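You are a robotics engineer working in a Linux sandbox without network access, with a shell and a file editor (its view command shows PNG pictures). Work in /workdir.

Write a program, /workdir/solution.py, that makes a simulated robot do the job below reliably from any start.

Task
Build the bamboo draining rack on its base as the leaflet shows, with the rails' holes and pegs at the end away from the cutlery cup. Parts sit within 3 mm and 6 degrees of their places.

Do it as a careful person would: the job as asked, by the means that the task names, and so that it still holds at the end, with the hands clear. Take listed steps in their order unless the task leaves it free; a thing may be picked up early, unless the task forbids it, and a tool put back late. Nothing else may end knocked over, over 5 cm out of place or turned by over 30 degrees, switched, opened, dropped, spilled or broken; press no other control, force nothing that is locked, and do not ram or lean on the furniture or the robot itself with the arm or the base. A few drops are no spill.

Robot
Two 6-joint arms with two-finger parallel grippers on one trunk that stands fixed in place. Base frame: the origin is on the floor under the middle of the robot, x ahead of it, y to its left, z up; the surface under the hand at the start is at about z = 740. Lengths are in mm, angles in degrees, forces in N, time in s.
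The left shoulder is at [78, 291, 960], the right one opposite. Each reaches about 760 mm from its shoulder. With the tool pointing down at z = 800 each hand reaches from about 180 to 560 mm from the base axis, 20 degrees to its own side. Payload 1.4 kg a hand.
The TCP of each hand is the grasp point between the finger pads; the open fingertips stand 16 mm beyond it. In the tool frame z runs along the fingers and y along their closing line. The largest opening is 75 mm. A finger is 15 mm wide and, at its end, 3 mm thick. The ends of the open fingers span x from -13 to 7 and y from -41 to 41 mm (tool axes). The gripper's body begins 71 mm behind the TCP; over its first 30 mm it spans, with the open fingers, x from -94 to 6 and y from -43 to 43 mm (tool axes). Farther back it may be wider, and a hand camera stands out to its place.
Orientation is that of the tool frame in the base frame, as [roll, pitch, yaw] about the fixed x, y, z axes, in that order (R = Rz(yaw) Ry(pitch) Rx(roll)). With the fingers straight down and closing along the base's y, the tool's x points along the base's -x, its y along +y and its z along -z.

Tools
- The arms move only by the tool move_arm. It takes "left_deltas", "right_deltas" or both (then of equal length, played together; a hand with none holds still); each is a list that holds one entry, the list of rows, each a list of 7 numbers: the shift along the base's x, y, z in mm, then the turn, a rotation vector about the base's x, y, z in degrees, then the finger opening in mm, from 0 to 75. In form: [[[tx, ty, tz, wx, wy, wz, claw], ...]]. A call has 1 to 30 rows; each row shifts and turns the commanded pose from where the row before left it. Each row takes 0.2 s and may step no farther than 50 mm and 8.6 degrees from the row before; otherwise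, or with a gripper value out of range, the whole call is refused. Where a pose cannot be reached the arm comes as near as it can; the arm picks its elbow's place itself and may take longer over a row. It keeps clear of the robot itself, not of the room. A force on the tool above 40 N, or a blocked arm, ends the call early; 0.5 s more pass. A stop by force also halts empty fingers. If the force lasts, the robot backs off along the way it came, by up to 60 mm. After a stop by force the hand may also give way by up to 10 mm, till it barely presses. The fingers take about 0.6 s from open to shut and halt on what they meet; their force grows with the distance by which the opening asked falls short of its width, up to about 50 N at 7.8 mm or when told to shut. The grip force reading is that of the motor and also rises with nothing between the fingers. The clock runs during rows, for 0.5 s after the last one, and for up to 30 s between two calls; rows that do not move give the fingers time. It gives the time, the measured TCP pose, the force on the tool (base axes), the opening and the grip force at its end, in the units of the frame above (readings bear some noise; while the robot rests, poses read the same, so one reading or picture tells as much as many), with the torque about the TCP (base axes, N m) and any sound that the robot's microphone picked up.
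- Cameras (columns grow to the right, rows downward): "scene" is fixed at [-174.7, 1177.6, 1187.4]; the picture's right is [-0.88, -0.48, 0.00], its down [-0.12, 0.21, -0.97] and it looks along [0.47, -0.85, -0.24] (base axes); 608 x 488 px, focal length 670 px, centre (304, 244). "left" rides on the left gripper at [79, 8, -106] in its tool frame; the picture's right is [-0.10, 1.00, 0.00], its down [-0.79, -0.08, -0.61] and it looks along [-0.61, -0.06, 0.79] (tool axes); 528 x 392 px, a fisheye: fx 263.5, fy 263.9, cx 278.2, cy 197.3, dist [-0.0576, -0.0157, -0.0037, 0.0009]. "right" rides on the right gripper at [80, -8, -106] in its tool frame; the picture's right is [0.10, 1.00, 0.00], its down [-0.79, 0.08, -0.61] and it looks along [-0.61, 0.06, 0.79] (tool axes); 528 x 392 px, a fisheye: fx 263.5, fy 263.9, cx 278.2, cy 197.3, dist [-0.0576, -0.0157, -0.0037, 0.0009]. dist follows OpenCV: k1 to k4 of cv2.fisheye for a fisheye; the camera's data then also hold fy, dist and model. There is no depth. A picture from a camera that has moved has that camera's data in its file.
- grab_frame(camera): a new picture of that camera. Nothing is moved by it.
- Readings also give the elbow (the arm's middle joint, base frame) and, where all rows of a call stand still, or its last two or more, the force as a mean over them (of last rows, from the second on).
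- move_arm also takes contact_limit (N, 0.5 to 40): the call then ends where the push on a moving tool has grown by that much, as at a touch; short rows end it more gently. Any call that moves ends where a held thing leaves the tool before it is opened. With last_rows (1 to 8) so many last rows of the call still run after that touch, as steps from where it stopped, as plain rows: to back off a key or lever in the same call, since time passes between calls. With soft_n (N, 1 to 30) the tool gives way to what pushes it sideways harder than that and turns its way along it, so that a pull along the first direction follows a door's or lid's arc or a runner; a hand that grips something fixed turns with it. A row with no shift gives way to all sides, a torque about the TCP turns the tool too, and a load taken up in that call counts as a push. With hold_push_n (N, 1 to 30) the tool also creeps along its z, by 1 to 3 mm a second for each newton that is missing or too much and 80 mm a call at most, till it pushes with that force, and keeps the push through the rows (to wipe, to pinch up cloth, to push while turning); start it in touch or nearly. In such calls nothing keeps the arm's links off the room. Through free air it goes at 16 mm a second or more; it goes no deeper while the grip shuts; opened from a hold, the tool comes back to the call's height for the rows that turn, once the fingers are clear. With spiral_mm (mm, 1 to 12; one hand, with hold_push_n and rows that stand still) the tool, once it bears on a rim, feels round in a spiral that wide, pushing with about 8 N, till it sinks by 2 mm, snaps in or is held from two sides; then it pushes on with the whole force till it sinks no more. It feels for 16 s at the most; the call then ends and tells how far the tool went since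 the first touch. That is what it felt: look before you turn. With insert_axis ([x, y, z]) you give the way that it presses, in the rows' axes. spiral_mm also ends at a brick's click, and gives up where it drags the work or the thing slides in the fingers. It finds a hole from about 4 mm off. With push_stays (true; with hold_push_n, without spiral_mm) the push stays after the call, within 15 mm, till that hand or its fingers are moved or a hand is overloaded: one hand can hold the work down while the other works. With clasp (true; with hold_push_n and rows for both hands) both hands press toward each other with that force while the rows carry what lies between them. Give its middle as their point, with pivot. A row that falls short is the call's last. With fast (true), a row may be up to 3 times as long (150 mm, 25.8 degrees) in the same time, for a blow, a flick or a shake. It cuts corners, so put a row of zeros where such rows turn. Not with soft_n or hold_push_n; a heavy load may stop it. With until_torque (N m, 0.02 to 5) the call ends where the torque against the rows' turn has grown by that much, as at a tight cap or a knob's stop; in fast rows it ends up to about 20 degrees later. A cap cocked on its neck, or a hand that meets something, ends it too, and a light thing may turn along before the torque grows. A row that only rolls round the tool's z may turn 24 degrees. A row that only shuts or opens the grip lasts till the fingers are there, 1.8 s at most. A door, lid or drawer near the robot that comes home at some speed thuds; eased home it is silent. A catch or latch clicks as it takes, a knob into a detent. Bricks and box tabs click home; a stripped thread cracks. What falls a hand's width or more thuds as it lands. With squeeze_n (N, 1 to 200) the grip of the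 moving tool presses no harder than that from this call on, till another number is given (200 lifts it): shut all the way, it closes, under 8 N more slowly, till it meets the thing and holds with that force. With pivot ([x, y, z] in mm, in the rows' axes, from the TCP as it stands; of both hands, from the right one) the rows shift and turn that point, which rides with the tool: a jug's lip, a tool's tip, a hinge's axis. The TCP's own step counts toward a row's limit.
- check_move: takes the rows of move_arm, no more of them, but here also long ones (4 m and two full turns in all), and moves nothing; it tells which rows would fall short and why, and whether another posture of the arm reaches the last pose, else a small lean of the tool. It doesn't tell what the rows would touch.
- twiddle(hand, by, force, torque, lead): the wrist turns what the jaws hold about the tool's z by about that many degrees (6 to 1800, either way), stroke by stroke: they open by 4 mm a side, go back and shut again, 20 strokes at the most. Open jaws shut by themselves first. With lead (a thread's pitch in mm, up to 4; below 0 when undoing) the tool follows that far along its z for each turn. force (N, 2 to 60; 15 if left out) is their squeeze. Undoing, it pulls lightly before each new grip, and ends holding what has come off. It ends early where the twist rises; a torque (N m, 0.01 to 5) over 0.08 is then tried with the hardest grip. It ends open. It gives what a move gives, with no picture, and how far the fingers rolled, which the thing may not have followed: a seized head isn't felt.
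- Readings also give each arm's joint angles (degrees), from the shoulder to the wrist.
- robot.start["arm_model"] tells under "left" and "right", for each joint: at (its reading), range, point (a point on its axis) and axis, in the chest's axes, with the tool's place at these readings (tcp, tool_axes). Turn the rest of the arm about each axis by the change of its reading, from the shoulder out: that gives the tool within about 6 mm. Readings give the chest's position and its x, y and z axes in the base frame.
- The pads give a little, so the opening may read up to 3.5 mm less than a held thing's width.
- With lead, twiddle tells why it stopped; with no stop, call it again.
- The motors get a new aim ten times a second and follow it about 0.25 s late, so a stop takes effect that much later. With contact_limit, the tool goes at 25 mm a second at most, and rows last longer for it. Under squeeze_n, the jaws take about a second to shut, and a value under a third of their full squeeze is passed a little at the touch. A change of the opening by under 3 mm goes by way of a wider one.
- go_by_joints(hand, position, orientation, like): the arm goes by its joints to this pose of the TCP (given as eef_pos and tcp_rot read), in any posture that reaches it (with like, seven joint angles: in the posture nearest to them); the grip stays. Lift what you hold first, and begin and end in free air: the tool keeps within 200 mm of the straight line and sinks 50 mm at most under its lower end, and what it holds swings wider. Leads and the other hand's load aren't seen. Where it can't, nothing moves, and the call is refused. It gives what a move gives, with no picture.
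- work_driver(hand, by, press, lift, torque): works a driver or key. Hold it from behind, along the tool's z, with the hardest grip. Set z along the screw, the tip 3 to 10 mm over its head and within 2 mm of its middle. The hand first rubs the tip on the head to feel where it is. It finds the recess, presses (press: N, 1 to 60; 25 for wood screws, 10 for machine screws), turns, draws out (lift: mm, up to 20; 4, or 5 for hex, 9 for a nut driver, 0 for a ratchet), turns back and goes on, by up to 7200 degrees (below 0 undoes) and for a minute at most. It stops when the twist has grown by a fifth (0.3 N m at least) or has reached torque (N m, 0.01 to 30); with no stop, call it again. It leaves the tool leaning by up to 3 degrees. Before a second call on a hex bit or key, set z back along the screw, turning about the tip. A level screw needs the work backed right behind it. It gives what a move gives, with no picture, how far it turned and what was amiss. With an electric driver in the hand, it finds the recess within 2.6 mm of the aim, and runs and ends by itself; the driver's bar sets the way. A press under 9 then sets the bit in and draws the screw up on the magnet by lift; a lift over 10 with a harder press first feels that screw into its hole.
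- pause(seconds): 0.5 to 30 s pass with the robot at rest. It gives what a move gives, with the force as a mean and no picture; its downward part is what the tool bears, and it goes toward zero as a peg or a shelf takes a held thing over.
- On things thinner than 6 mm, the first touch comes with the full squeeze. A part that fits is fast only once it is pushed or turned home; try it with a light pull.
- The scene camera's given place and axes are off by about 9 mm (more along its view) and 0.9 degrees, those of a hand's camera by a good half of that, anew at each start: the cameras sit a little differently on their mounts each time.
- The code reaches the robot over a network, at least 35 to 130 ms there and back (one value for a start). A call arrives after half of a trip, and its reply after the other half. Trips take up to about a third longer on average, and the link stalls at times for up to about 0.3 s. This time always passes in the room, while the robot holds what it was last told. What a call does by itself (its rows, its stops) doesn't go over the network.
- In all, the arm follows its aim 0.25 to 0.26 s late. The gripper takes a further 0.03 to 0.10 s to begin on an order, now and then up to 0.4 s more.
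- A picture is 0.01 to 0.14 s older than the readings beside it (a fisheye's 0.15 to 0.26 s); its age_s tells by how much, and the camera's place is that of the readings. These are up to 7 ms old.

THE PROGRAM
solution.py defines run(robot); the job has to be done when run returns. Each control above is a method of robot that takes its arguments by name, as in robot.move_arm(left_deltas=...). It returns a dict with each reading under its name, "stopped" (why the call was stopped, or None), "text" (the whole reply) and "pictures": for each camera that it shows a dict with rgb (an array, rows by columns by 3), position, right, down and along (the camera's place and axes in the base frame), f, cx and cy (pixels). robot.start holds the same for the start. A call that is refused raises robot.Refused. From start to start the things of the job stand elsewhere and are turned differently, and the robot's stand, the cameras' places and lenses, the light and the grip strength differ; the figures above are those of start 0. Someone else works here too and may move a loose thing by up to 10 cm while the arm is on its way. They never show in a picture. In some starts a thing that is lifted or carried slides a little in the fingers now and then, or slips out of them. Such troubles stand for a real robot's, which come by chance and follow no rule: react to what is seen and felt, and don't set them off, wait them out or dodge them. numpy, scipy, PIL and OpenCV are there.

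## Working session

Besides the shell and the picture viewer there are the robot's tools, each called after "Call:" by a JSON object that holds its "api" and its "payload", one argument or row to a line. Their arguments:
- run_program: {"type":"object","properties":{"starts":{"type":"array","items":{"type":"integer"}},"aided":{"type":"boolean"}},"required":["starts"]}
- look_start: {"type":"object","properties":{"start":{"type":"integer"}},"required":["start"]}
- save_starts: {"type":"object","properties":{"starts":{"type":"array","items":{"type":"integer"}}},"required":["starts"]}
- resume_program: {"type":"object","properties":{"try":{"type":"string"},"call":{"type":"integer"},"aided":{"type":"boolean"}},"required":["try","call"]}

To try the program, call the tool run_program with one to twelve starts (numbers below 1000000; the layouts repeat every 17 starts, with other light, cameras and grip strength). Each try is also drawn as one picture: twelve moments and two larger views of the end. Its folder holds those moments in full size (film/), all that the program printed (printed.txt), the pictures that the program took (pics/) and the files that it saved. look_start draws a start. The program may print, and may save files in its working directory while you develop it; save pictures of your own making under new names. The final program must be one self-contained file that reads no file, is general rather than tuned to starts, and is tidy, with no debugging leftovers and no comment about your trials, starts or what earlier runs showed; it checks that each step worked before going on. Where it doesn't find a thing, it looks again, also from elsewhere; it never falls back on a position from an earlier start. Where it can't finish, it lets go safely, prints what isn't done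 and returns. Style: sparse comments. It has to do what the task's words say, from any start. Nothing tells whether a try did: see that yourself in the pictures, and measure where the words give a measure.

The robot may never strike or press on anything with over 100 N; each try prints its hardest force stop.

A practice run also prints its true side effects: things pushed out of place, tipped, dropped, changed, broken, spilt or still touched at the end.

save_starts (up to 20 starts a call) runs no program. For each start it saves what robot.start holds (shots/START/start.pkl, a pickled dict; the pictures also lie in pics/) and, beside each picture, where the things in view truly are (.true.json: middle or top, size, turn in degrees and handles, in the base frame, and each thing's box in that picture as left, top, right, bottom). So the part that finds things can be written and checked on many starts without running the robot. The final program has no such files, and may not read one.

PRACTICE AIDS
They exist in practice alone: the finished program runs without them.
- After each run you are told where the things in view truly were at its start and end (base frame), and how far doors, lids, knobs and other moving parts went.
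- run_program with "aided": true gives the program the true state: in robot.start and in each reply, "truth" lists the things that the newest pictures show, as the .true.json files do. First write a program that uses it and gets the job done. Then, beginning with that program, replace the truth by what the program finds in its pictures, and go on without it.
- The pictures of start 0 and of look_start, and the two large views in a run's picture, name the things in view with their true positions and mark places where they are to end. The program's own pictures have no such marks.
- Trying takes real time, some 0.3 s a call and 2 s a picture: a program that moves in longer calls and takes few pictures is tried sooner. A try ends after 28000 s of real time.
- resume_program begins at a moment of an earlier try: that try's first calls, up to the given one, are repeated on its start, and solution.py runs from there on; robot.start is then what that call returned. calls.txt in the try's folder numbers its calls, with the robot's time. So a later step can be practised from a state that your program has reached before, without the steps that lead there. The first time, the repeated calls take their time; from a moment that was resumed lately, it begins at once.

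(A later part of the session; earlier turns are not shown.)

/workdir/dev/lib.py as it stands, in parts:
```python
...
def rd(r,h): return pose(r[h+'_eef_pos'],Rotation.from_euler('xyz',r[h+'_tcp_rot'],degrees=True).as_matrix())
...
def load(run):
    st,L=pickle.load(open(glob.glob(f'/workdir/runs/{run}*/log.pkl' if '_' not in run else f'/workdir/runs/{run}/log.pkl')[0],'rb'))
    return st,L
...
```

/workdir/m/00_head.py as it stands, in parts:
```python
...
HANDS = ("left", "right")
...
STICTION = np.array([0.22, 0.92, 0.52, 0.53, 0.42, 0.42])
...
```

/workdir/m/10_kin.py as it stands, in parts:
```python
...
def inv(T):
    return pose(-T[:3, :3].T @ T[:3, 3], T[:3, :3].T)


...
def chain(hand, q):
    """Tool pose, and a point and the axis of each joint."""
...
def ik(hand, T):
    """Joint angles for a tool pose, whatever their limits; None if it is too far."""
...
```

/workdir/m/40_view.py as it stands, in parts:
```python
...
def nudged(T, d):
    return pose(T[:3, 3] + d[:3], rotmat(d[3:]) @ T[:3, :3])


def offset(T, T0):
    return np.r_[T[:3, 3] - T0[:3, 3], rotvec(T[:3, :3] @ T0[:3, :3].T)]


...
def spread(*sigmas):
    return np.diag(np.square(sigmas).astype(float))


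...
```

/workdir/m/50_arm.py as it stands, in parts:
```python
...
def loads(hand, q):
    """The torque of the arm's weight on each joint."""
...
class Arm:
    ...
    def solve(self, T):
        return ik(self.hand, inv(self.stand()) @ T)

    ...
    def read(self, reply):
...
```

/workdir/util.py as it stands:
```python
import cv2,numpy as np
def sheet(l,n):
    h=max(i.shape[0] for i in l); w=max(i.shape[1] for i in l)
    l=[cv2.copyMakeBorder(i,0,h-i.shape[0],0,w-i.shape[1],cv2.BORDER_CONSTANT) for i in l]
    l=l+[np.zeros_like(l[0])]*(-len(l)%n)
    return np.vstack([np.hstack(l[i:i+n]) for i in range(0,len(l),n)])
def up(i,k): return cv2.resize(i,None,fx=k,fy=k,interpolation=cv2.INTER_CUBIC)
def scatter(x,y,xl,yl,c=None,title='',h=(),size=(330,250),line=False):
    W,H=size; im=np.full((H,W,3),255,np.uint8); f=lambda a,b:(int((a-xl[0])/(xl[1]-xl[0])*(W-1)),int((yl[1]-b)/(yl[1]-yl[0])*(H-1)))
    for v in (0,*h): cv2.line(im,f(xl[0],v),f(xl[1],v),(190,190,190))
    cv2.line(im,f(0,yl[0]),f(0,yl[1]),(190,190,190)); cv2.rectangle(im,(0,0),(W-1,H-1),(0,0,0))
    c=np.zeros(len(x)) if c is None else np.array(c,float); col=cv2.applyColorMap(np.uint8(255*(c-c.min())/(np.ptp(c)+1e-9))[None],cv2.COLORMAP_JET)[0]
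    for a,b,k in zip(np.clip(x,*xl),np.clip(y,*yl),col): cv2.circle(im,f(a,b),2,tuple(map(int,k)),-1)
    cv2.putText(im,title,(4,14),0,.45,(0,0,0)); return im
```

View /workdir/v/a.png

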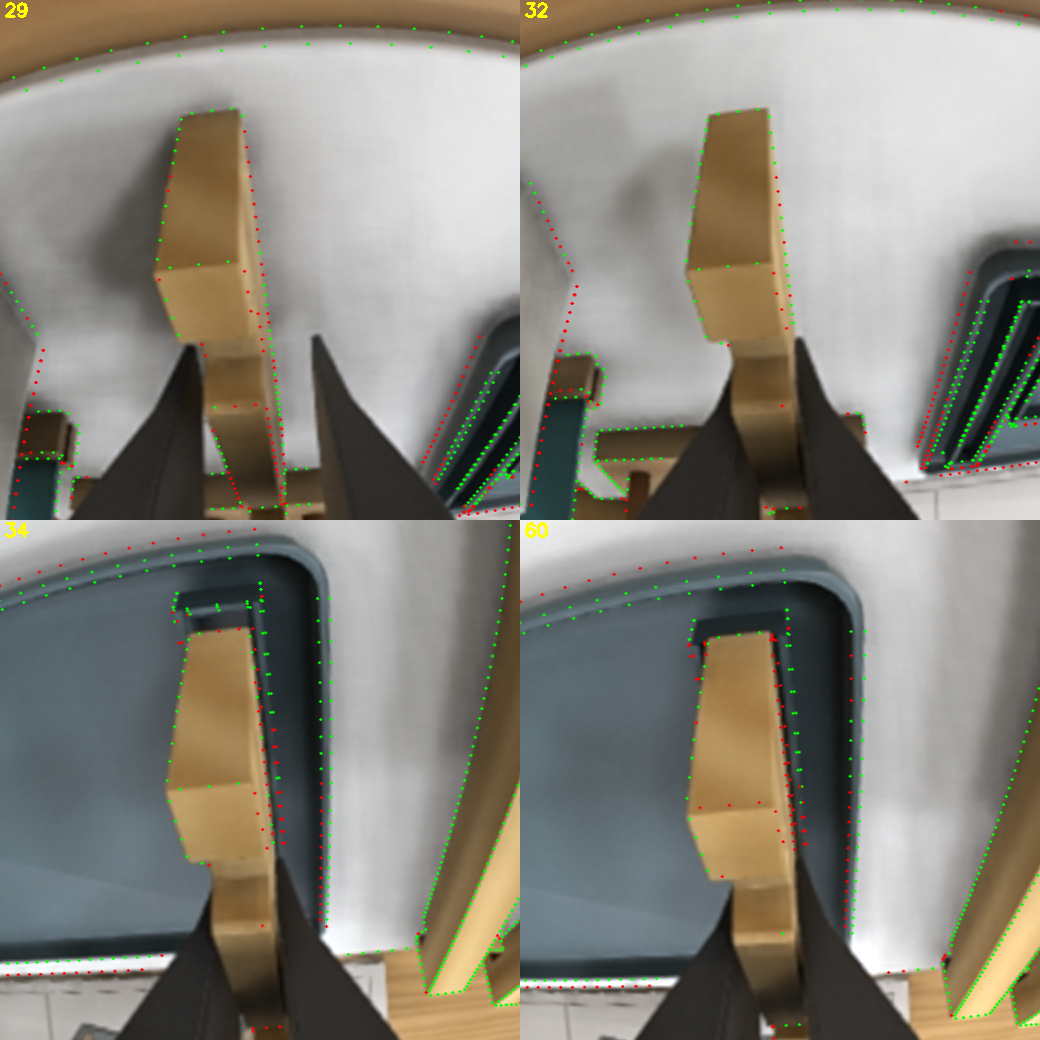

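```bash
cd /workdir && cat > t14.py <<'E'
exec(open('dev/lib.py').read())
from scipy.optimize import minimize
def data(run):
    st,L=load(run); C={h:rd(st,h) for h in HANDS}; Q={h:ik(h,C[h]) for h in HANDS}; D={h:[] for h in HANDS}
    for i,(n,k,e) in enumerate(L[:260]):
        if n!='move_arm': continue
        h='left' if 'left_deltas' in k else 'right'; cs=[]
        for r in k[h+'_deltas'][0]: C[h]=nudged(C[h],np.array(r[:6])); cs.append(ik(h,C[h]))
        q=ik(h,rd(e,h))
        free='want' in e and (L[min(i+1,len(L)-1)][0]=='grab_frame' and (run!='010' or offset(e['want'],e['t0'])[2]>0 or len(cs)<6) or np.linalg.norm(offset(e['want'],e['t0'])[:3])>30)
        if free: D[h].append((np.array(cs),Q[h],q,loads(h,q),i+1,h))
        Q[h]=q
    return D
R={(r,h):d for r in sys.argv[1:] for h,d in data(r).items()}
def run(p,X,show=None):
    sS,sg,sl,ln,walk,jn,sc=np.exp(p); w=np.array([.5,1,1.3,1.2,.8,.8])
    x=np.r_[STICTION,np.zeros(12)]; P=block_diag(np.diag((sS*STICTION)**2)+sc**2*np.outer(STICTION,STICTION),np.diag((sg*np.array([0,1,1,5,5,0]))**2),np.diag((sl*w)**2)); ll=0; ql=X[0][1]; res=[]
    for cs,q0,q,ld,i,h in X:
        k=np.exp(-np.linalg.norm(q-ql)/ln-walk); ql=q; F=np.diag([1]*12+[k]*6); x=F@x; P=F@P@F+np.diag(np.r_[np.zeros(12),(1-k*k)*(sl*w)**2])
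        b=x[6:12]*ld+x[12:]; g=q0.copy(); s=np.sign(q-q0)*(np.abs(q-q0)>.15); c=(cs*s).max(0)*s
        for row in cs:
            n=np.clip(g,row-b-x[:6],row-b+x[:6]); s=np.where(n!=g,np.sign(n-g),s); c=np.where(n!=g,row,c); g=n
        ok=s!=0
        if ok.any():
            H=np.c_[np.diag(s),np.diag(ld),np.eye(6)][ok]; S=H@P@H.T+np.diag((jn*w[ok])**2); r=(c-q)[ok]-H@x; K=P@H.T@np.linalg.inv(S); x=x+K@r; P=P-K@S@K.T; ll+=r@np.linalg.solve(S,r)+np.linalg.slogdet(S)[1]
            e=np.full(6,np.nan); e[ok]=r; res.append(e)
    if show: print(show,len(X),'S',x[:6],'g',x[7:11],'rms',np.sqrt(np.nanmean(np.square(res),0)))
    return ll
r=minimize(lambda p:sum(run(p,X) for X in R.values()),np.log([.2,.05,.15,60,.02,.2,.2]),method='Nelder-Mead',options=dict(maxfev=250)); print('sS,sg,sl,ln,walk,jn,sc',np.exp(r.x).round(3).tolist())
for k,X in R.items(): run(r.x,X,k)
print(X[-1][3])
E
python t14.py 010 011_start0 011_start9 011_start3 011_start12
```

```text
sS,sg,sl,ln,walk,jn,sc [0.167, 0.033, 0.143, 65.143, 0.04, 0.264, 0.186]
('010', 'left') 23 S [0.34 1.02 0.68 0.62 0.52 0.56] g [-0.02 -0.02  0.05 -0.01] rms [0.22 0.26 0.44 0.35 0.23 0.25]
('010', 'right') 53 S [0.19 0.9  0.44 0.54 0.45 0.39] g [-0.02  0.   -0.18 -0.02] rms [0.17 0.37 0.46 0.36 0.27 0.17]
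('011_start0', 'left') 23 S [0.27 0.91 0.5  0.64 0.41 0.4 ] g [-0.01 -0.05 -0.09 -0.02] rms [0.15 0.4  0.58 0.39 0.33 0.26]
('011_start0', 'right') 15 S [0.3  0.89 0.51 0.65 0.43 0.43] g [ 0.   -0.04  0.1  -0.03] rms [0.18 0.32 0.4  0.29 0.25 0.15]
('011_start9', 'left') 6 S [0.23 0.85 0.56 0.58 0.43 0.45] g [-0.   -0.01  0.02 -0.03] rms [0.06 0.25 0.23 0.2  0.31 0.15]
('011_start9', 'right') 21 S [0.23 0.85 0.61 0.55 0.38 0.34] g [-0.01 -0.05  0.13 -0.01] rms [0.11 0.41 0.39 0.35 0.21 0.2 ]
('011_start3', 'left') 4 S [0.21 0.91 0.54 0.52 0.41 0.38] g [ 0.   -0.02  0.   -0.  ] rms [0.09 0.13 0.24 0.16 0.06 0.21]
('011_start3', 'right') 12 S [0.23 0.85 0.55 0.62 0.43 0.34] g [-0.02  0.01 -0.02 -0.  ] rms [0.13 0.17 0.31 0.26 0.17 0.17]
('011_start12', 'left') 4 S [0.22 0.75 0.44 0.5  0.41 0.4 ] g [-0.01  0.01 -0.01  0.  ] rms [0.12 0.32 0.42 0.21 0.24 0.14]
('011_start12', 'right') 12 S [0.24 0.84 0.56 0.53 0.44 0.39] g [-0.02 -0.02 -0.   -0.01] rms [0.17 0.24 0.29 0.24 0.23 0.19]
[ 0.   11.54  4.98 -0.01 -0.01  0.  ]
```

```bash
cd /workdir && cat > mv.py <<'E'
exec(open('dev/lib.py').read())
st,L=load(sys.argv[1]); C={h:rd(st,h) for h in HANDS}; Q={h:ik(h,C[h]) for h in HANDS}
for i,(n,k,e) in enumerate(L[:int(sys.argv[3])]):
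    if n!='move_arm': continue
    h='left' if 'left_deltas' in k else 'right'
    for r in k[h+'_deltas'][0]: C[h]=nudged(C[h],np.array(r[:6]))
    q=ik(h,rd(e,h))
    if i+1>=int(sys.argv[2]): print(i+1,h[0],len(k[h+'_deltas'][0]),*([offset(e['want'],e['t0'])[:3].round(),offset(e['got'],e['want'])[:3].round(1)] if 'want' in e else []),*([(ik(h,C[h])-q)[1:4],(q-Q[h])[1:4]] if len(sys.argv)>4 else []),e[h+'_gripper_width'],e['stopped'] or '')
    Q[h]=q
    if e['stopped']: C[h]=rd(e,h)
E
python mv.py 011_start0 26 46 1
```

```text
26 l 18 [  87. -500. -162.] [ 3.2 -2.2  0.8] [ 0.31  0.64 -0.66] [ 53.97 -46.48 -19.88] 31.8 
28 l 9 [ -4.   1. -51.] [-1.2  1.5 -0.8] [ 0.67  0.71 -0.98] [ 2.15  7.83 -9.52] 31.8 
30 l 2 [ 0.74  0.56 -0.69] [-0.08  0.15 -0.29] 11.2 
31 l 6 [ 0.  0. 35.] [-1.   2.1 -5. ] [-1.8  -0.06  0.17] [-1.92 -3.71  6.49] 11.2 
33 l 20 [ 87. 346.   1.] [-2.6  0.1 -1.8] [ 0.56  0.58 -0.92] [-26.07  49.09 -29.75] 11.2 
35 l 5 [ 3. -0. -7.] [-3.5  0.1 -2.2] [ 0.41  0.72 -1.32] [ 1.07  0.61 -1.46] 11.2 
37 l 10 [  4.   0. -10.] [-3.7  1.3  4.7] [ 1.54  0.57 -2.1 ] [ 0.35  0.84 -1.52] 11.2 
38 l 11 [ 4. -1. -6.] [-2.  -1.   6.7] [ 1.84  0.47 -1.7 ] [-0.11  0.16 -0.68] 11.2 
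39 l 4 [2. 1. 5.] [-2.6 -0.6 -2.9] [ 0.43 -0.6   0.42] [-0.07 -0.59  1.37] 11.2 
41 l 10 [ 3.  0. -9.] [-1.8 -0.   6.7] [ 1.84  0.45 -1.68] [ 0.09  0.61 -1.53] 11.2 
42 l 10 [ 2.  0. -7.] [-1.9 -0.6  6.6] [ 1.75  0.62 -1.87] [ 0.16 -0.21  0.17] 11.2 
43 l 4 [2. 0. 5.] [-5.   0.4 -4.5] [-0.81 -0.64  0.06] [-0.17 -0.37  1.52] 11.2 
45 l 12 [ 4. -0. -8.] [-3.9  0.6  6.4] [ 1.77  0.62 -2.45] [-0.15  1.   -1.46] 11.2 
46 l 12 [ 5. -1. -6.] [-3.6  0.4  5.7] [ 1.67  0.56 -2.2 ] [ 0.31 -0.4  -0.01] 11.2 
```

```bash
cd /workdir && python - <<'E'
s=open('t14.py').read()
a=s.index('def run(p'); 
s=s[:a].replace("loads(h,q),i+1,h","np.linalg.inv(jac(h,q)),i+1,h").replace("def data","def jac(h,q):\n    T,P,A=chain(h,q); return np.vstack([np.radians(np.cross(A,T[:3,3]-P)).T,A.T])\ndef data")+'''SS=np.array([.26,.88,.54,.58,.43,.4])
def run(p,X,show=None):
    sl,ln,walk,jn,cn,rn,cd,rd_=np.exp(p); w=np.array([.5,1,1,1,.6,.6])
    x=np.zeros(6); P=None; ll=0; ql=X[0][1]; res=[]
    for cs,q0,q,Ji,i,h in X:
        k=np.exp(-np.linalg.norm(q-ql)/ln-walk); ql=q; P0=np.diag((sl*w)**2)+Ji@spread(cd,cd,cd,rd_,rd_,rd_)@Ji.T; x=k*x; P=P0 if P is None else k*k*P+(1-k*k)*P0
        g=q0.copy(); s=np.sign(q-q0)*(np.abs(q-q0)>.15); c=(cs*s).max(0)*s
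        for row in cs:
            n=np.clip(g,row-x-SS,row-x+SS); s=np.where(n!=g,np.sign(n-g),s); c=np.where(n!=g,row,c); g=n
        ok=s!=0
        if ok.any():
            H=np.eye(6)[ok]; S=H@(P+np.diag((jn*w)**2)+Ji@spread(cn,cn,cn,rn,rn,rn)@Ji.T)@H.T; r=(c-q-s*SS-x)[ok]; K=P@H.T@np.linalg.inv(S); x=x+K@r; P=P-K@S@K.T; ll+=r@np.linalg.solve(S,r)+np.linalg.slogdet(S)[1]
        res.append(np.linalg.solve(Ji,q-g))
    if show and len(X)>10: print(show,len(X),'mean',np.mean(res,0),'rms',np.sqrt(np.mean(np.square(res),0)))
    return ll
r=minimize(lambda p:sum(run(p,X) for X in R.values()),np.log([.15,60,.02,.1,.7,.1,.5,.1]),method='Nelder-Mead',options=dict(maxfev=500)); print('sl,ln,walk,jn,cn,rn,cd,rd',np.exp(r.x).round(3).tolist())
for k,X in R.items(): run(r.x,X,k)
'''
open('t14.py','w').write(s)
E
python t14.py 010 011_start0 011_start9 011_start3 011_start12; python mv.py 011_start9 31 46 1
```

```text
sl,ln,walk,jn,cn,rn,cd,rd [0.13, 203.919, 0.027, 0.188, 0.487, 0.141, 0.623, 0.017]
('010', 'left') 23 mean [-0.53  0.33 -1.09  0.08  0.21  0.06] rms [1.59 1.65 2.03 0.25 0.37 0.25]
('010', 'right') 53 mean [-0.28 -0.03 -0.79 -0.09  0.11  0.04] rms [1.15 1.13 2.38 0.21 0.3  0.14]
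('011_start0', 'left') 23 mean [-1.11  0.08 -1.37  0.08  0.22  0.01] rms [2.08 1.2  2.07 0.28 0.45 0.11]
('011_start0', 'right') 15 mean [-0.38 -0.16 -0.95 -0.07  0.11  0.04] rms [1.23 0.8  1.72 0.21 0.34 0.17]
('011_start9', 'right') 21 mean [-0.65 -0.31 -1.23 -0.11  0.1  -0.05] rms [1.16 1.19 2.59 0.3  0.3  0.17]
('011_start3', 'right') 12 mean [-0.07  0.01 -0.58 -0.04  0.09  0.01] rms [1.22 0.78 1.12 0.17 0.25 0.14]
('011_start12', 'right') 12 mean [-0.6  -0.12 -1.23  0.05  0.15 -0.07] rms [0.8  1.42 1.62 0.21 0.25 0.16]
32 r 18 [154. -76.  -1.] [-1.1  2.6 -0.6] [ 0.49  0.85 -0.84] [ 15.37 -26.15  12.95] 11.3 
34 r 5 [  0.  -2. -10.] [-0.8  0.4 -1.1] [ 0.39  0.94 -1.06] [ 0.88  0.99 -1.48] 11.3 
36 r 9 [  1.  -1. -11.] [-2.   0.8  5.1] [ 1.19  0.65 -1.45] [ 0.02  1.35 -1.58] 11.3 
37 r 11 [ 2. -1. -7.] [-1.1  0.2  6.6] [ 1.29  0.92 -1.73] [ 0.11 -0.11 -0.03] 11.3 
38 r 4 [ 1. -0.  5.] [-2.5 -0.8 -2.4] [ 0.17 -0.89  0.37] [-0.18 -0.35  0.92] 11.3 
40 r 9 [ 2.  0. -9.] [-0.5  0.7  6.5] [ 1.29  1.04 -1.66] [ 0.19  0.41 -1.09] 11.3 
41 r 10 [ 1. -0. -7.] [-1.7  0.1  6.7] [ 1.35  0.88 -1.85] [ 0.04 -0.02  0.22] 11.3 
42 r 4 [ 1. -1.  5.] [-0.6 -0.3 -2. ] [-1.21 -0.79  0.3 ] [-0.44 -0.33  0.45] 11.3 
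44 r 9 [ -0.  -0. -10.] [-0.6  1.8  6.5] [ 1.25  0.87 -1.4 ] [ 0.01  1.18 -1.43] 11.3 
45 r 11 [ 2. -2. -7.] [-1.6  2.4  6.9] [ 1.54  0.58 -1.28] [ 0.06 -0.13  0.04] 11.3 
46 r 4 [ 1. -2.  5.] [-1.   0.1 -1.2] [ 0.72 -0.76  0.56] [-0.16 -0.69  1.21] 11.3 
```

```bash
cd /workdir && ls && wc -l m/*.py dev/*.py && cat build.sh
```

```text
ba.py
build.sh
cal1.py
dev
dev2.py
fing.py
geo.py
loc2.pkl
m
mv.py
notes.txt
nt.sh
old
ortho.py
pics
runs
shots
solution.py
src
start0
t10.py
t11.py
t12.py
t13.py
t14.py
t15.py
t4.py
t5.py
t6.py
t7.py
t8.py
t9.py
tr.py
util.py
v
vw.py
   41 m/00_head.py
  112 m/10_kin.py
  117 m/20_shape.py
   78 m/30_kit.py
  248 m/40_view.py
  147 m/45_find.py
  206 m/50_arm.py
   83 m/60_grasp.py
  226 m/70_cell.py
  104 m/75_plan.py
  178 m/80_work.py
    4 dev/ed.py
    9 dev/full.py
   85 dev/hooks.py
   59 dev/lib.py
   29 dev/probe1.py
   20 dev/survey1.py
 1746 total
#!/bin/sh
cat m/*.py "$@" > solution.py
```

```bash
cd /workdir && cat m/00_head.py m/10_kin.py m/50_arm.py
```

```text
"""Builds the bamboo draining rack. Poses are 4 x 4 matrices in mm and degrees, in the parts board's frame:
its origin is on the floor under the place of the base, and the holders of the small parts lie toward -y."""
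import itertools

import cv2
import numpy as np
from scipy import ndimage
from scipy.linalg import block_diag
from scipy.spatial import ConvexHull
from scipy.spatial.transform import Rotation

HANDS = ("left", "right")
SIDE = {"left": 1.0, "right": -1.0}
Q_MIN = np.array([-148.0, -88.0, 15.0, -88.0, 2.0, -118.0])
Q_MAX = np.array([173.0, 118.0, 175.0, 88.0, 178.0, 118.0])
STICTION = np.array([0.22, 0.92, 0.52, 0.53, 0.42, 0.42])
OPEN = 75.0
TABLE, BOARD, FLOOR = 740.0, 752.0, 756.0

# Tone of a face that looks up, its change on an upright face, and the spread.
PAINT = {
    "other": ((-0.7, 0.09, 0.1), (0, 0, 0), (1.0, 0.15, 0.2)),
    "table": ((-0.6, 0.24, 0.38), (-0.35, 0.02, 0.0), (0.4, 0.06, 0.11)),
    "board": ((-0.2, 0.01, 0.01), (-0.65, 0.08, 0.12), (0.35, 0.05, 0.07)),
    "base": ((-0.7, -0.13, -0.05), (-0.75, -0.04, 0), (0.4, 0.07, 0.06)),
    "shade": ((-1.1, -0.15, -0.05), (0, 0, 0), (0.45, 0.06, 0.06)),
    "inside": ((-0.7, 0.03, 0.07), (0, 0, 0), (0.5, 0.05, 0.07)),
    "bamboo": ((-0.23, 0.17, 0.35), (-0.6, 0.05, 0.1), (0.3, 0.06, 0.11)),
    "hole": ((-1.6, 0.3, 0.55), (0, 0, 0), (0.6, 0.13, 0.3)),
    "block": ((-0.45, 0.18, 0.28), (-0.45, 0.02, 0.05), (0.3, 0.06, 0.1)),
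    "peg": ((-0.8, 0.32, 0.32), (-0.5, 0.08, 0.17), (0.33, 0.08, 0.14)),
    "cup": ((-0.07, 0.01, 0.01), (-0.4, 0.04, 0.07), (0.35, 0.06, 0.09)),
    "divider": ((-0.7, -0.36, -0.04), (-0.3, 0, 0), (0.3, 0.16, 0.08)),
    "hand": ((-1.6, 0.03, 0.0), (0, 0, 0), (0.5, 0.08, 0.1)),
}
PAINTS = list(PAINT)
TONE, SHADE, SPREAD = (np.array([v[i] for v in PAINT.values()], np.float32) for i in range(3))
SHADOW = np.float32((0.5, -0.03, -0.06))
FIELD = 61.0
GAMMA = 2.2
CHROMA = 4.0


# ---------------------------------------------------------------- poses and kinematics

def rx(a):
    c, s = np.cos(np.radians(a)), np.sin(np.radians(a))
    return np.array([[1, 0, 0], [0, c, -s], [0, s, c]])


def ry(a):
    c, s = np.cos(np.radians(a)), np.sin(np.radians(a))
    return np.array([[c, 0, s], [0, 1, 0], [-s, 0, c]])


def rz(a):
    c, s = np.cos(np.radians(a)), np.sin(np.radians(a))
    return np.array([[c, -s, 0], [s, c, 0], [0, 0, 1]])


def pose(p=(0, 0, 0), R=None):
    T = np.eye(4)
    T[:3, 3] = p
    if R is not None:
        T[:3, :3] = R
    return T


def inv(T):
    return pose(-T[:3, :3].T @ T[:3, 3], T[:3, :3].T)


def apply(T, P):
    return np.asarray(P, float) @ T[:3, :3].T + T[:3, 3]


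def unit(v):
    v = np.asarray(v, float)
    return v / np.maximum(np.linalg.norm(v, axis=-1, keepdims=True), 1e-12)


def rotvec(R):
    return Rotation.from_matrix(R[:3, :3]).as_rotvec(degrees=True)


def rotmat(w):
    return cv2.Rodrigues(np.radians(np.asarray(w, float)))[0]


def shifted(T, d):
    return pose(T[:3, 3] + d, T[:3, :3])


def raised(T, dz):
    return shifted(T, np.array([0, 0, dz]))


def wrap(a):
    return (a + 180.0) % 360.0 - 180.0


def chain(hand, q):
    """Tool pose, and a point and the axis of each joint."""
    s = SIDE[hand]
    p1 = np.array([60.0, 300.0 * s, 960.0])
    A = rz(-s * q[0])
    pitch = A[:, 1]
    p2 = p1 + 20.0 * A[:, 0]
    A = A @ ry(q[1])
    p3 = p2 + 264.0 * A[:, 2]
    A = A @ ry(q[2])
    p4 = p3 + A @ (-60.0, 0.0, 245.0)
    A = A @ ry(q[3])
    p5 = p4 + 74.0 * A[:, 2]
    side = -s * A[:, 0]
    A = A @ rx(-s * (q[4] - 90.0)) @ rz(-s * q[5])
    T = pose(p5 + A @ (44.0, 0.0, 166.3), A)
    return T, np.array([p1, p2, p3, p4, p5, p5]), np.array([(0, 0, -s), pitch, pitch, pitch, side, -s * A[:, 2]])


def fk(hand, q):
    return chain(hand, q)[0]


def ik(hand, T):
    """Joint angles for a tool pose, whatever their limits; None if it is too far."""
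    s = SIDE[hand]
    w = T[:3, 3] - T[:3, :3] @ (44.0, 0.0, 166.3) - (60.0, 300.0 * s, 960.0)
    turn = np.degrees(np.arctan2(w[1], w[0]))
    B = rz(-turn) @ T[:3, :3]
    phi = np.arctan2(B[0, 2], B[2, 2]) % (2 * np.pi)
    q5 = 90.0 + s * np.degrees(np.arcsin(np.clip(B[1, 2], -1, 1)))
    q6 = -s * np.degrees(np.arctan2(B[1, 0], B[1, 1]))
    r = np.hypot(w[0], w[1]) - 20.0 - 74.0 * np.sin(phi)
    z = w[2] - 74.0 * np.cos(phi)
    upper, fore = 264.0, np.hypot(60.0, 245.0)
    c = (r * r + z * z - upper ** 2 - fore ** 2) / (2 * upper * fore)
    if abs(c) > 1:
        return None
    bend = np.arccos(c)
    q2 = np.degrees(np.arctan2(r, z) - np.arctan2(fore * np.sin(bend), upper + fore * c))
    q3 = np.degrees(bend + np.arctan2(60.0, 245.0))
    return np.array([-s * turn, q2, q3, np.degrees(phi) - q2 - q3, q5, q6])


def slack(q):
    """Degrees left to the nearest joint limit."""
    return -99.0 if q is None else float(min((q - Q_MIN).min(), (Q_MAX - q).min()))


def tool(p, yaw=0.0, tilt=0.0, roll=0.0):
    """Fingers down, camera looking along yaw; tilt swings the fingers away from the camera."""
    return pose(p, rz(yaw) @ rx(roll) @ ry(180.0 - tilt))


# ---------------------------------------------------------------- the arms

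# What an arm's readings leave out, as typical values and their spreads.
ERRORS = {
    "stand": ((0, 0, 0, 0, 0, 0), (20, 20, 5, 0.7, 0.7, 3)),
    "mount": ((0, 0, 0, 0, 0, 0), (5, 5, 5, 0.35, 0.35, 0.35)),
    "zero": ((0, 0, 0, 0, 0, 0), (0.1, 1.5, 1.5, 2, 2, 2)),
    "sag": ((0, 0, 0, 0.7, 0, 0), (0.01, 0.2, 0.2, 0.7, 0.7, 0.01)),
    "play": ((-0.17, -0.07, -0.01, -0.08, -0.07, -0.04), (0.1, 0.05, 0.05, 0.1, 0.1, 0.1)),
    "scale": ((0, 0, 0, 0, 0, 0), (0.5, 0.5, 0.5, 0.7, 0.7, 0.7)),
    "local": ((0, 0, 0, 0, 0, 0), (0.05, 0.05, 0.05, 0.1, 0.1, 0.1)),
}
TYPICAL, UNSURE = (np.array([v[i] for v in ERRORS.values()], float).ravel() for i in range(2))
MOUNT, LOCAL = slice(6, 12), slice(36, 42)
Q_MIDDLE = np.array([0.0, 40.0, 80.0, 60.0, 90.0, 0.0])


class Trouble(Exception):
    pass


def loads(hand, q):
    """The torque of the arm's weight on each joint."""
    T, points, axes = chain(hand, q)
    centres = np.vstack([(points[1:4] + points[2:5]) / 2, points[4], apply(T, (-44, 0, -90))])
    arms = centres[:, None] - points
    carried = np.tri(5, 6, 1) * np.array([1.3, 1.0, 0.45, 0.4, 0.7])[:, None]
    return 9.81e-3 * (carried * (arms[..., 0] * axes[:, 1] - arms[..., 1] * axes[:, 0])).sum(0)


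def reading(reply, hand):
    return pose(reply[hand + "_eef_pos"], Rotation.from_euler("xyz", reply[hand + "_tcp_rot"], True).as_matrix())


def stride(A, B):
    """The step from A to B, as a share of the longest row."""
    d = offset(B, A)
    return max(np.linalg.norm(d[:3]) / 48.0, np.linalg.norm(d[3:]) / 8.3)


class Arm:
    """One arm. Its pictures teach it where its hand truly is."""

    def __init__(self, robot, hand):
        self.robot, self.hand = robot, hand
        pic = robot.start["pictures"].get(hand) or robot.grab_frame(camera=hand)["pictures"][hand]
        self.lens, self.white = Lens(pic), whiteness(pic["rgb"])
        self.aim = reading(robot.start, hand)
        axes = Rotation.from_matrix(np.c_[pic["right"], pic["down"], pic["along"]]).as_matrix()
        self.given_mount = inv(self.aim) @ pose(pic["position"], axes)
        self.shoulder, self.frame, self.placed = pose((60, 300 * SIDE[hand], 960)), np.eye(4), False
        self.errors, self.doubt = TYPICAL.copy(), np.diag(UNSURE ** 2)
        self.q, self.lean = ik(hand, self.aim), np.zeros(6)
        self.width = robot.start[hand + "_gripper_width"]
        self.claw = min(self.width, OPEN)
        self.held, self.grip, self.grasp, self.trims = None, None, None, 1

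    def stand(self, errors=None):
        return self.frame @ nudged(self.shoulder, (self.errors if errors is None else errors)[:6]) @ inv(self.shoulder)

    def mount(self, errors=None):
        return nudged(self.given_mount, (self.errors if errors is None else errors)[MOUNT])

    def skew(self, q, lean, errors=None):
        """True joint angles less their readings."""
        zero, sag, play, scale, local = (self.errors if errors is None else errors)[12:].reshape(5, 6)
        return zero + sag * loads(self.hand, q) + play * lean + scale * np.radians(q - Q_MIDDLE) + local

    def joints(self, errors=None):
        return self.q + self.skew(self.q, self.lean, errors)

    def tcp(self, errors=None):
        return self.stand(errors) @ fk(self.hand, self.joints(errors))

    def camera(self, errors=None):
        return self.tcp(errors) @ self.mount(errors)

    def solve(self, T):
        return ik(self.hand, inv(self.stand()) @ T)

    def slack(self, q):
        return slack(None if q is None else q - self.errors[12:18])

    def bodies(self, q, width):
        stand = self.stand()
        T, points, axes = chain(self.hand, q)
        links = [Body("link", shape, stand @ pose(p, np.c_[np.cross(axes[1], z), axes[1], z]))
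                 for shape, p, z in zip(LINKS, points[1:], unit(np.diff(points[1:5], axis=0)))]
        return gripper(stand @ T, width) + links

    def picture(self):
        rgb = self.robot.grab_frame(camera=self.hand)["pictures"][self.hand]["rgb"]
        return View(rgb, self.lens, self.camera(), self.white)

    def find_mount(self, view):
        """Learn the camera's place from the fingers in its picture."""
        fingers, camera = gripper(np.eye(4), self.width)[:2], view.T
        view.T = self.given_mount
        m = view.outline(fingers, fingers)
        inward = m["across"] * np.where(m["paint"][1] > 0, 0.012, -0.012)[:, None]
        light = np.minimum(tones(view.rgb)[..., 0], -0.7)
        shifts = np.array(list(itertools.product(np.arange(-16, 17, 2.0), repeat=3)))
        outer, inner = (sample(light, view.pixels(m["P"] + s * inward - shifts[:, None])) for s in (-1, 1))
        view.T = shifted(view.T, shifts[(np.clip(outer - inner, -0.3, 0.3) @ m["weight"]).argmax()])
        view.doubt = np.diag(UNSURE[MOUNT] ** 2)
        found, expected = agreement(align([view], [view], fingers, fingers, 6))
        if found > 0.5 * expected:
            self.errors[MOUNT] = offset(view.T, self.given_mount)
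            self.doubt[MOUNT, MOUNT] = view.doubt + spread(0.3, 0.1, 0.3, 0, 0, 0)
        view.T = camera
        return found / expected

    def learn(self, view, loose, wanted, bodies):
        """Place the view by what it shows, and correct the arm's errors and the loose bodies by that."""
        camera, before = self.camera(), [(body.T, body.doubt) for body in loose]
        J = np.array([offset(self.camera(self.errors + d), camera) for d in 0.01 * np.eye(len(TYPICAL))]).T / 0.01
        doubt = J @ self.doubt @ J.T + spread(0.15, 0.15, 0.15, 0.03, 0.03, 0.03)
        blur = np.sqrt(sum(np.diag(d) @ (1, 1, 1, 20, 20, 20) for d in [doubt] + [body.doubt for body in loose]))
        view.T, view.doubt = camera, doubt
        matches = align([view] + loose, [view], wanted, bodies, np.clip(3 * blur, 6, 36))
        found, expected = agreement(matches)
        if found > 0.3 * expected:
            gain = self.doubt @ J.T @ np.linalg.inv(doubt)
            self.errors += gain @ offset(view.T, camera)
            self.doubt -= gain @ (doubt - view.doubt) @ gain.T
            self.placed = True
        else:
            view.T = camera
            for body, state in zip(loose, before):
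                body.T, body.doubt = state
        return matches

    def play(self, path, claw=None, rest=0, **options):
        """Go through these true joint angles, aiming past each by the joints' stiction."""
        self.claw = self.claw if claw is None else float(claw)
        aims, before, way = [self.aim], self.joints(), np.zeros(6)
        for q in path:
            way = np.clip((q - before) / 0.04, -1, 1)
            aim = fk(self.hand, q - self.skew(q - self.errors[12:18], way) + way * STICTION)
            last, n = aims[-1], int(stride(aims[-1], aim)) + 1
            aims += [nudged(last, offset(aim, last) * (k + 1) / n) for k in range(n)]
            before = q
        aims += [aims[-1]] * rest
        rows = [[*map(float, offset(b, a).round(5)), self.claw] for a, b in zip(aims, aims[1:])]
        for k in range(0, len(rows), 30):
            reply = self.robot.move_arm(**{self.hand + "_deltas": [rows[k:k + 30]]}, **options)
            if reply["stopped"]:
                break
        self.aim, self.trims = (reading(reply, self.hand), 0) if reply["stopped"] else (aims[-1], self.trims)
        self.read(reply)
        if self.held and self.claw == 0 and not self.holds():
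            raise Trouble("the %s slipped out of the %s hand" % (self.held.kind, self.hand))
        if reply["stopped"]:
            raise Trouble("the %s arm was stopped: %s" % (self.hand, reply["stopped"]))

    def holds(self):
        return max(self.grasp.width - 6, 0.25) < self.width < self.grasp.width + 6

    def read(self, reply):
        q = ik(self.hand, reading(reply, self.hand))
        q = np.delete(reply[self.hand + "_joint angles"], 2) if q is None else q
        keep = np.exp(-np.linalg.norm(q - self.q) / 25.0 - 0.02)
        self.errors[LOCAL] *= keep
        self.doubt[LOCAL] *= keep
        self.doubt[:, LOCAL] *= keep
        self.doubt[LOCAL, LOCAL] += (1 - keep ** 2) * np.diag(UNSURE[LOCAL] ** 2)
        aimed = ik(self.hand, self.aim)
        self.lean = np.zeros(6) if aimed is None else np.tanh(2.5 * (aimed - q) / STICTION)
        self.q, self.width = q, reply[self.hand + "_gripper_width"]

    def follow(self, path, speed=0.8, claw=None, rest=1):
        """Run along a path of joint angles, starting and ending gently."""
        path = np.array(path)
        poses = [fk(self.hand, q) for q in path]
        way = np.r_[0, np.cumsum([stride(a, b) + 1e-9 for a, b in zip(poses, poses[1:])])]
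        n = int(way[-1] / speed) + 3
        pace = np.minimum(np.minimum(np.arange(n) + 1.0, n - np.arange(n) - 0.5), 2.2)
        marks = np.cumsum(pace) / pace.sum() * way[-1]
        self.play(np.array([np.interp(marks, way, joint) for joint in path.T]).T, claw, rest)

    def line(self, *poses):
        """Joint angles along straight lines from here through these poses."""
        poses = [self.tcp(), *poses]
        path = [self.solve(nudged(A, offset(B, A) * t)) for A, B in zip(poses, poses[1:])
                for t in np.linspace(0, 1, 3 + int(4 * stride(A, B)))[1:]]
        return [self.joints()] + [q for q in path if q is not None]

    def trim(self, q):
        """After a free move to q, put part of what is left over down to a drift of the aim."""
        self.trims += 1
        left = offset(fk(self.hand, self.joints()), fk(self.hand, q))
        self.aim = nudged(self.aim, left if self.trims == 1 else np.clip(left, -4, 4) / min(self.trims, 8))

    def reach(self, T, close=np.inf, speed=0.3):
        """Go straight to T through free air, in up to four goes."""
        for _ in range(4):
            path = self.line(T)
            self.follow(path, speed)
            self.trim(path[-1])
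            if self.miss(T) < close:
                break

    def miss(self, T):
        return np.linalg.norm(offset(T, self.tcp()))
```

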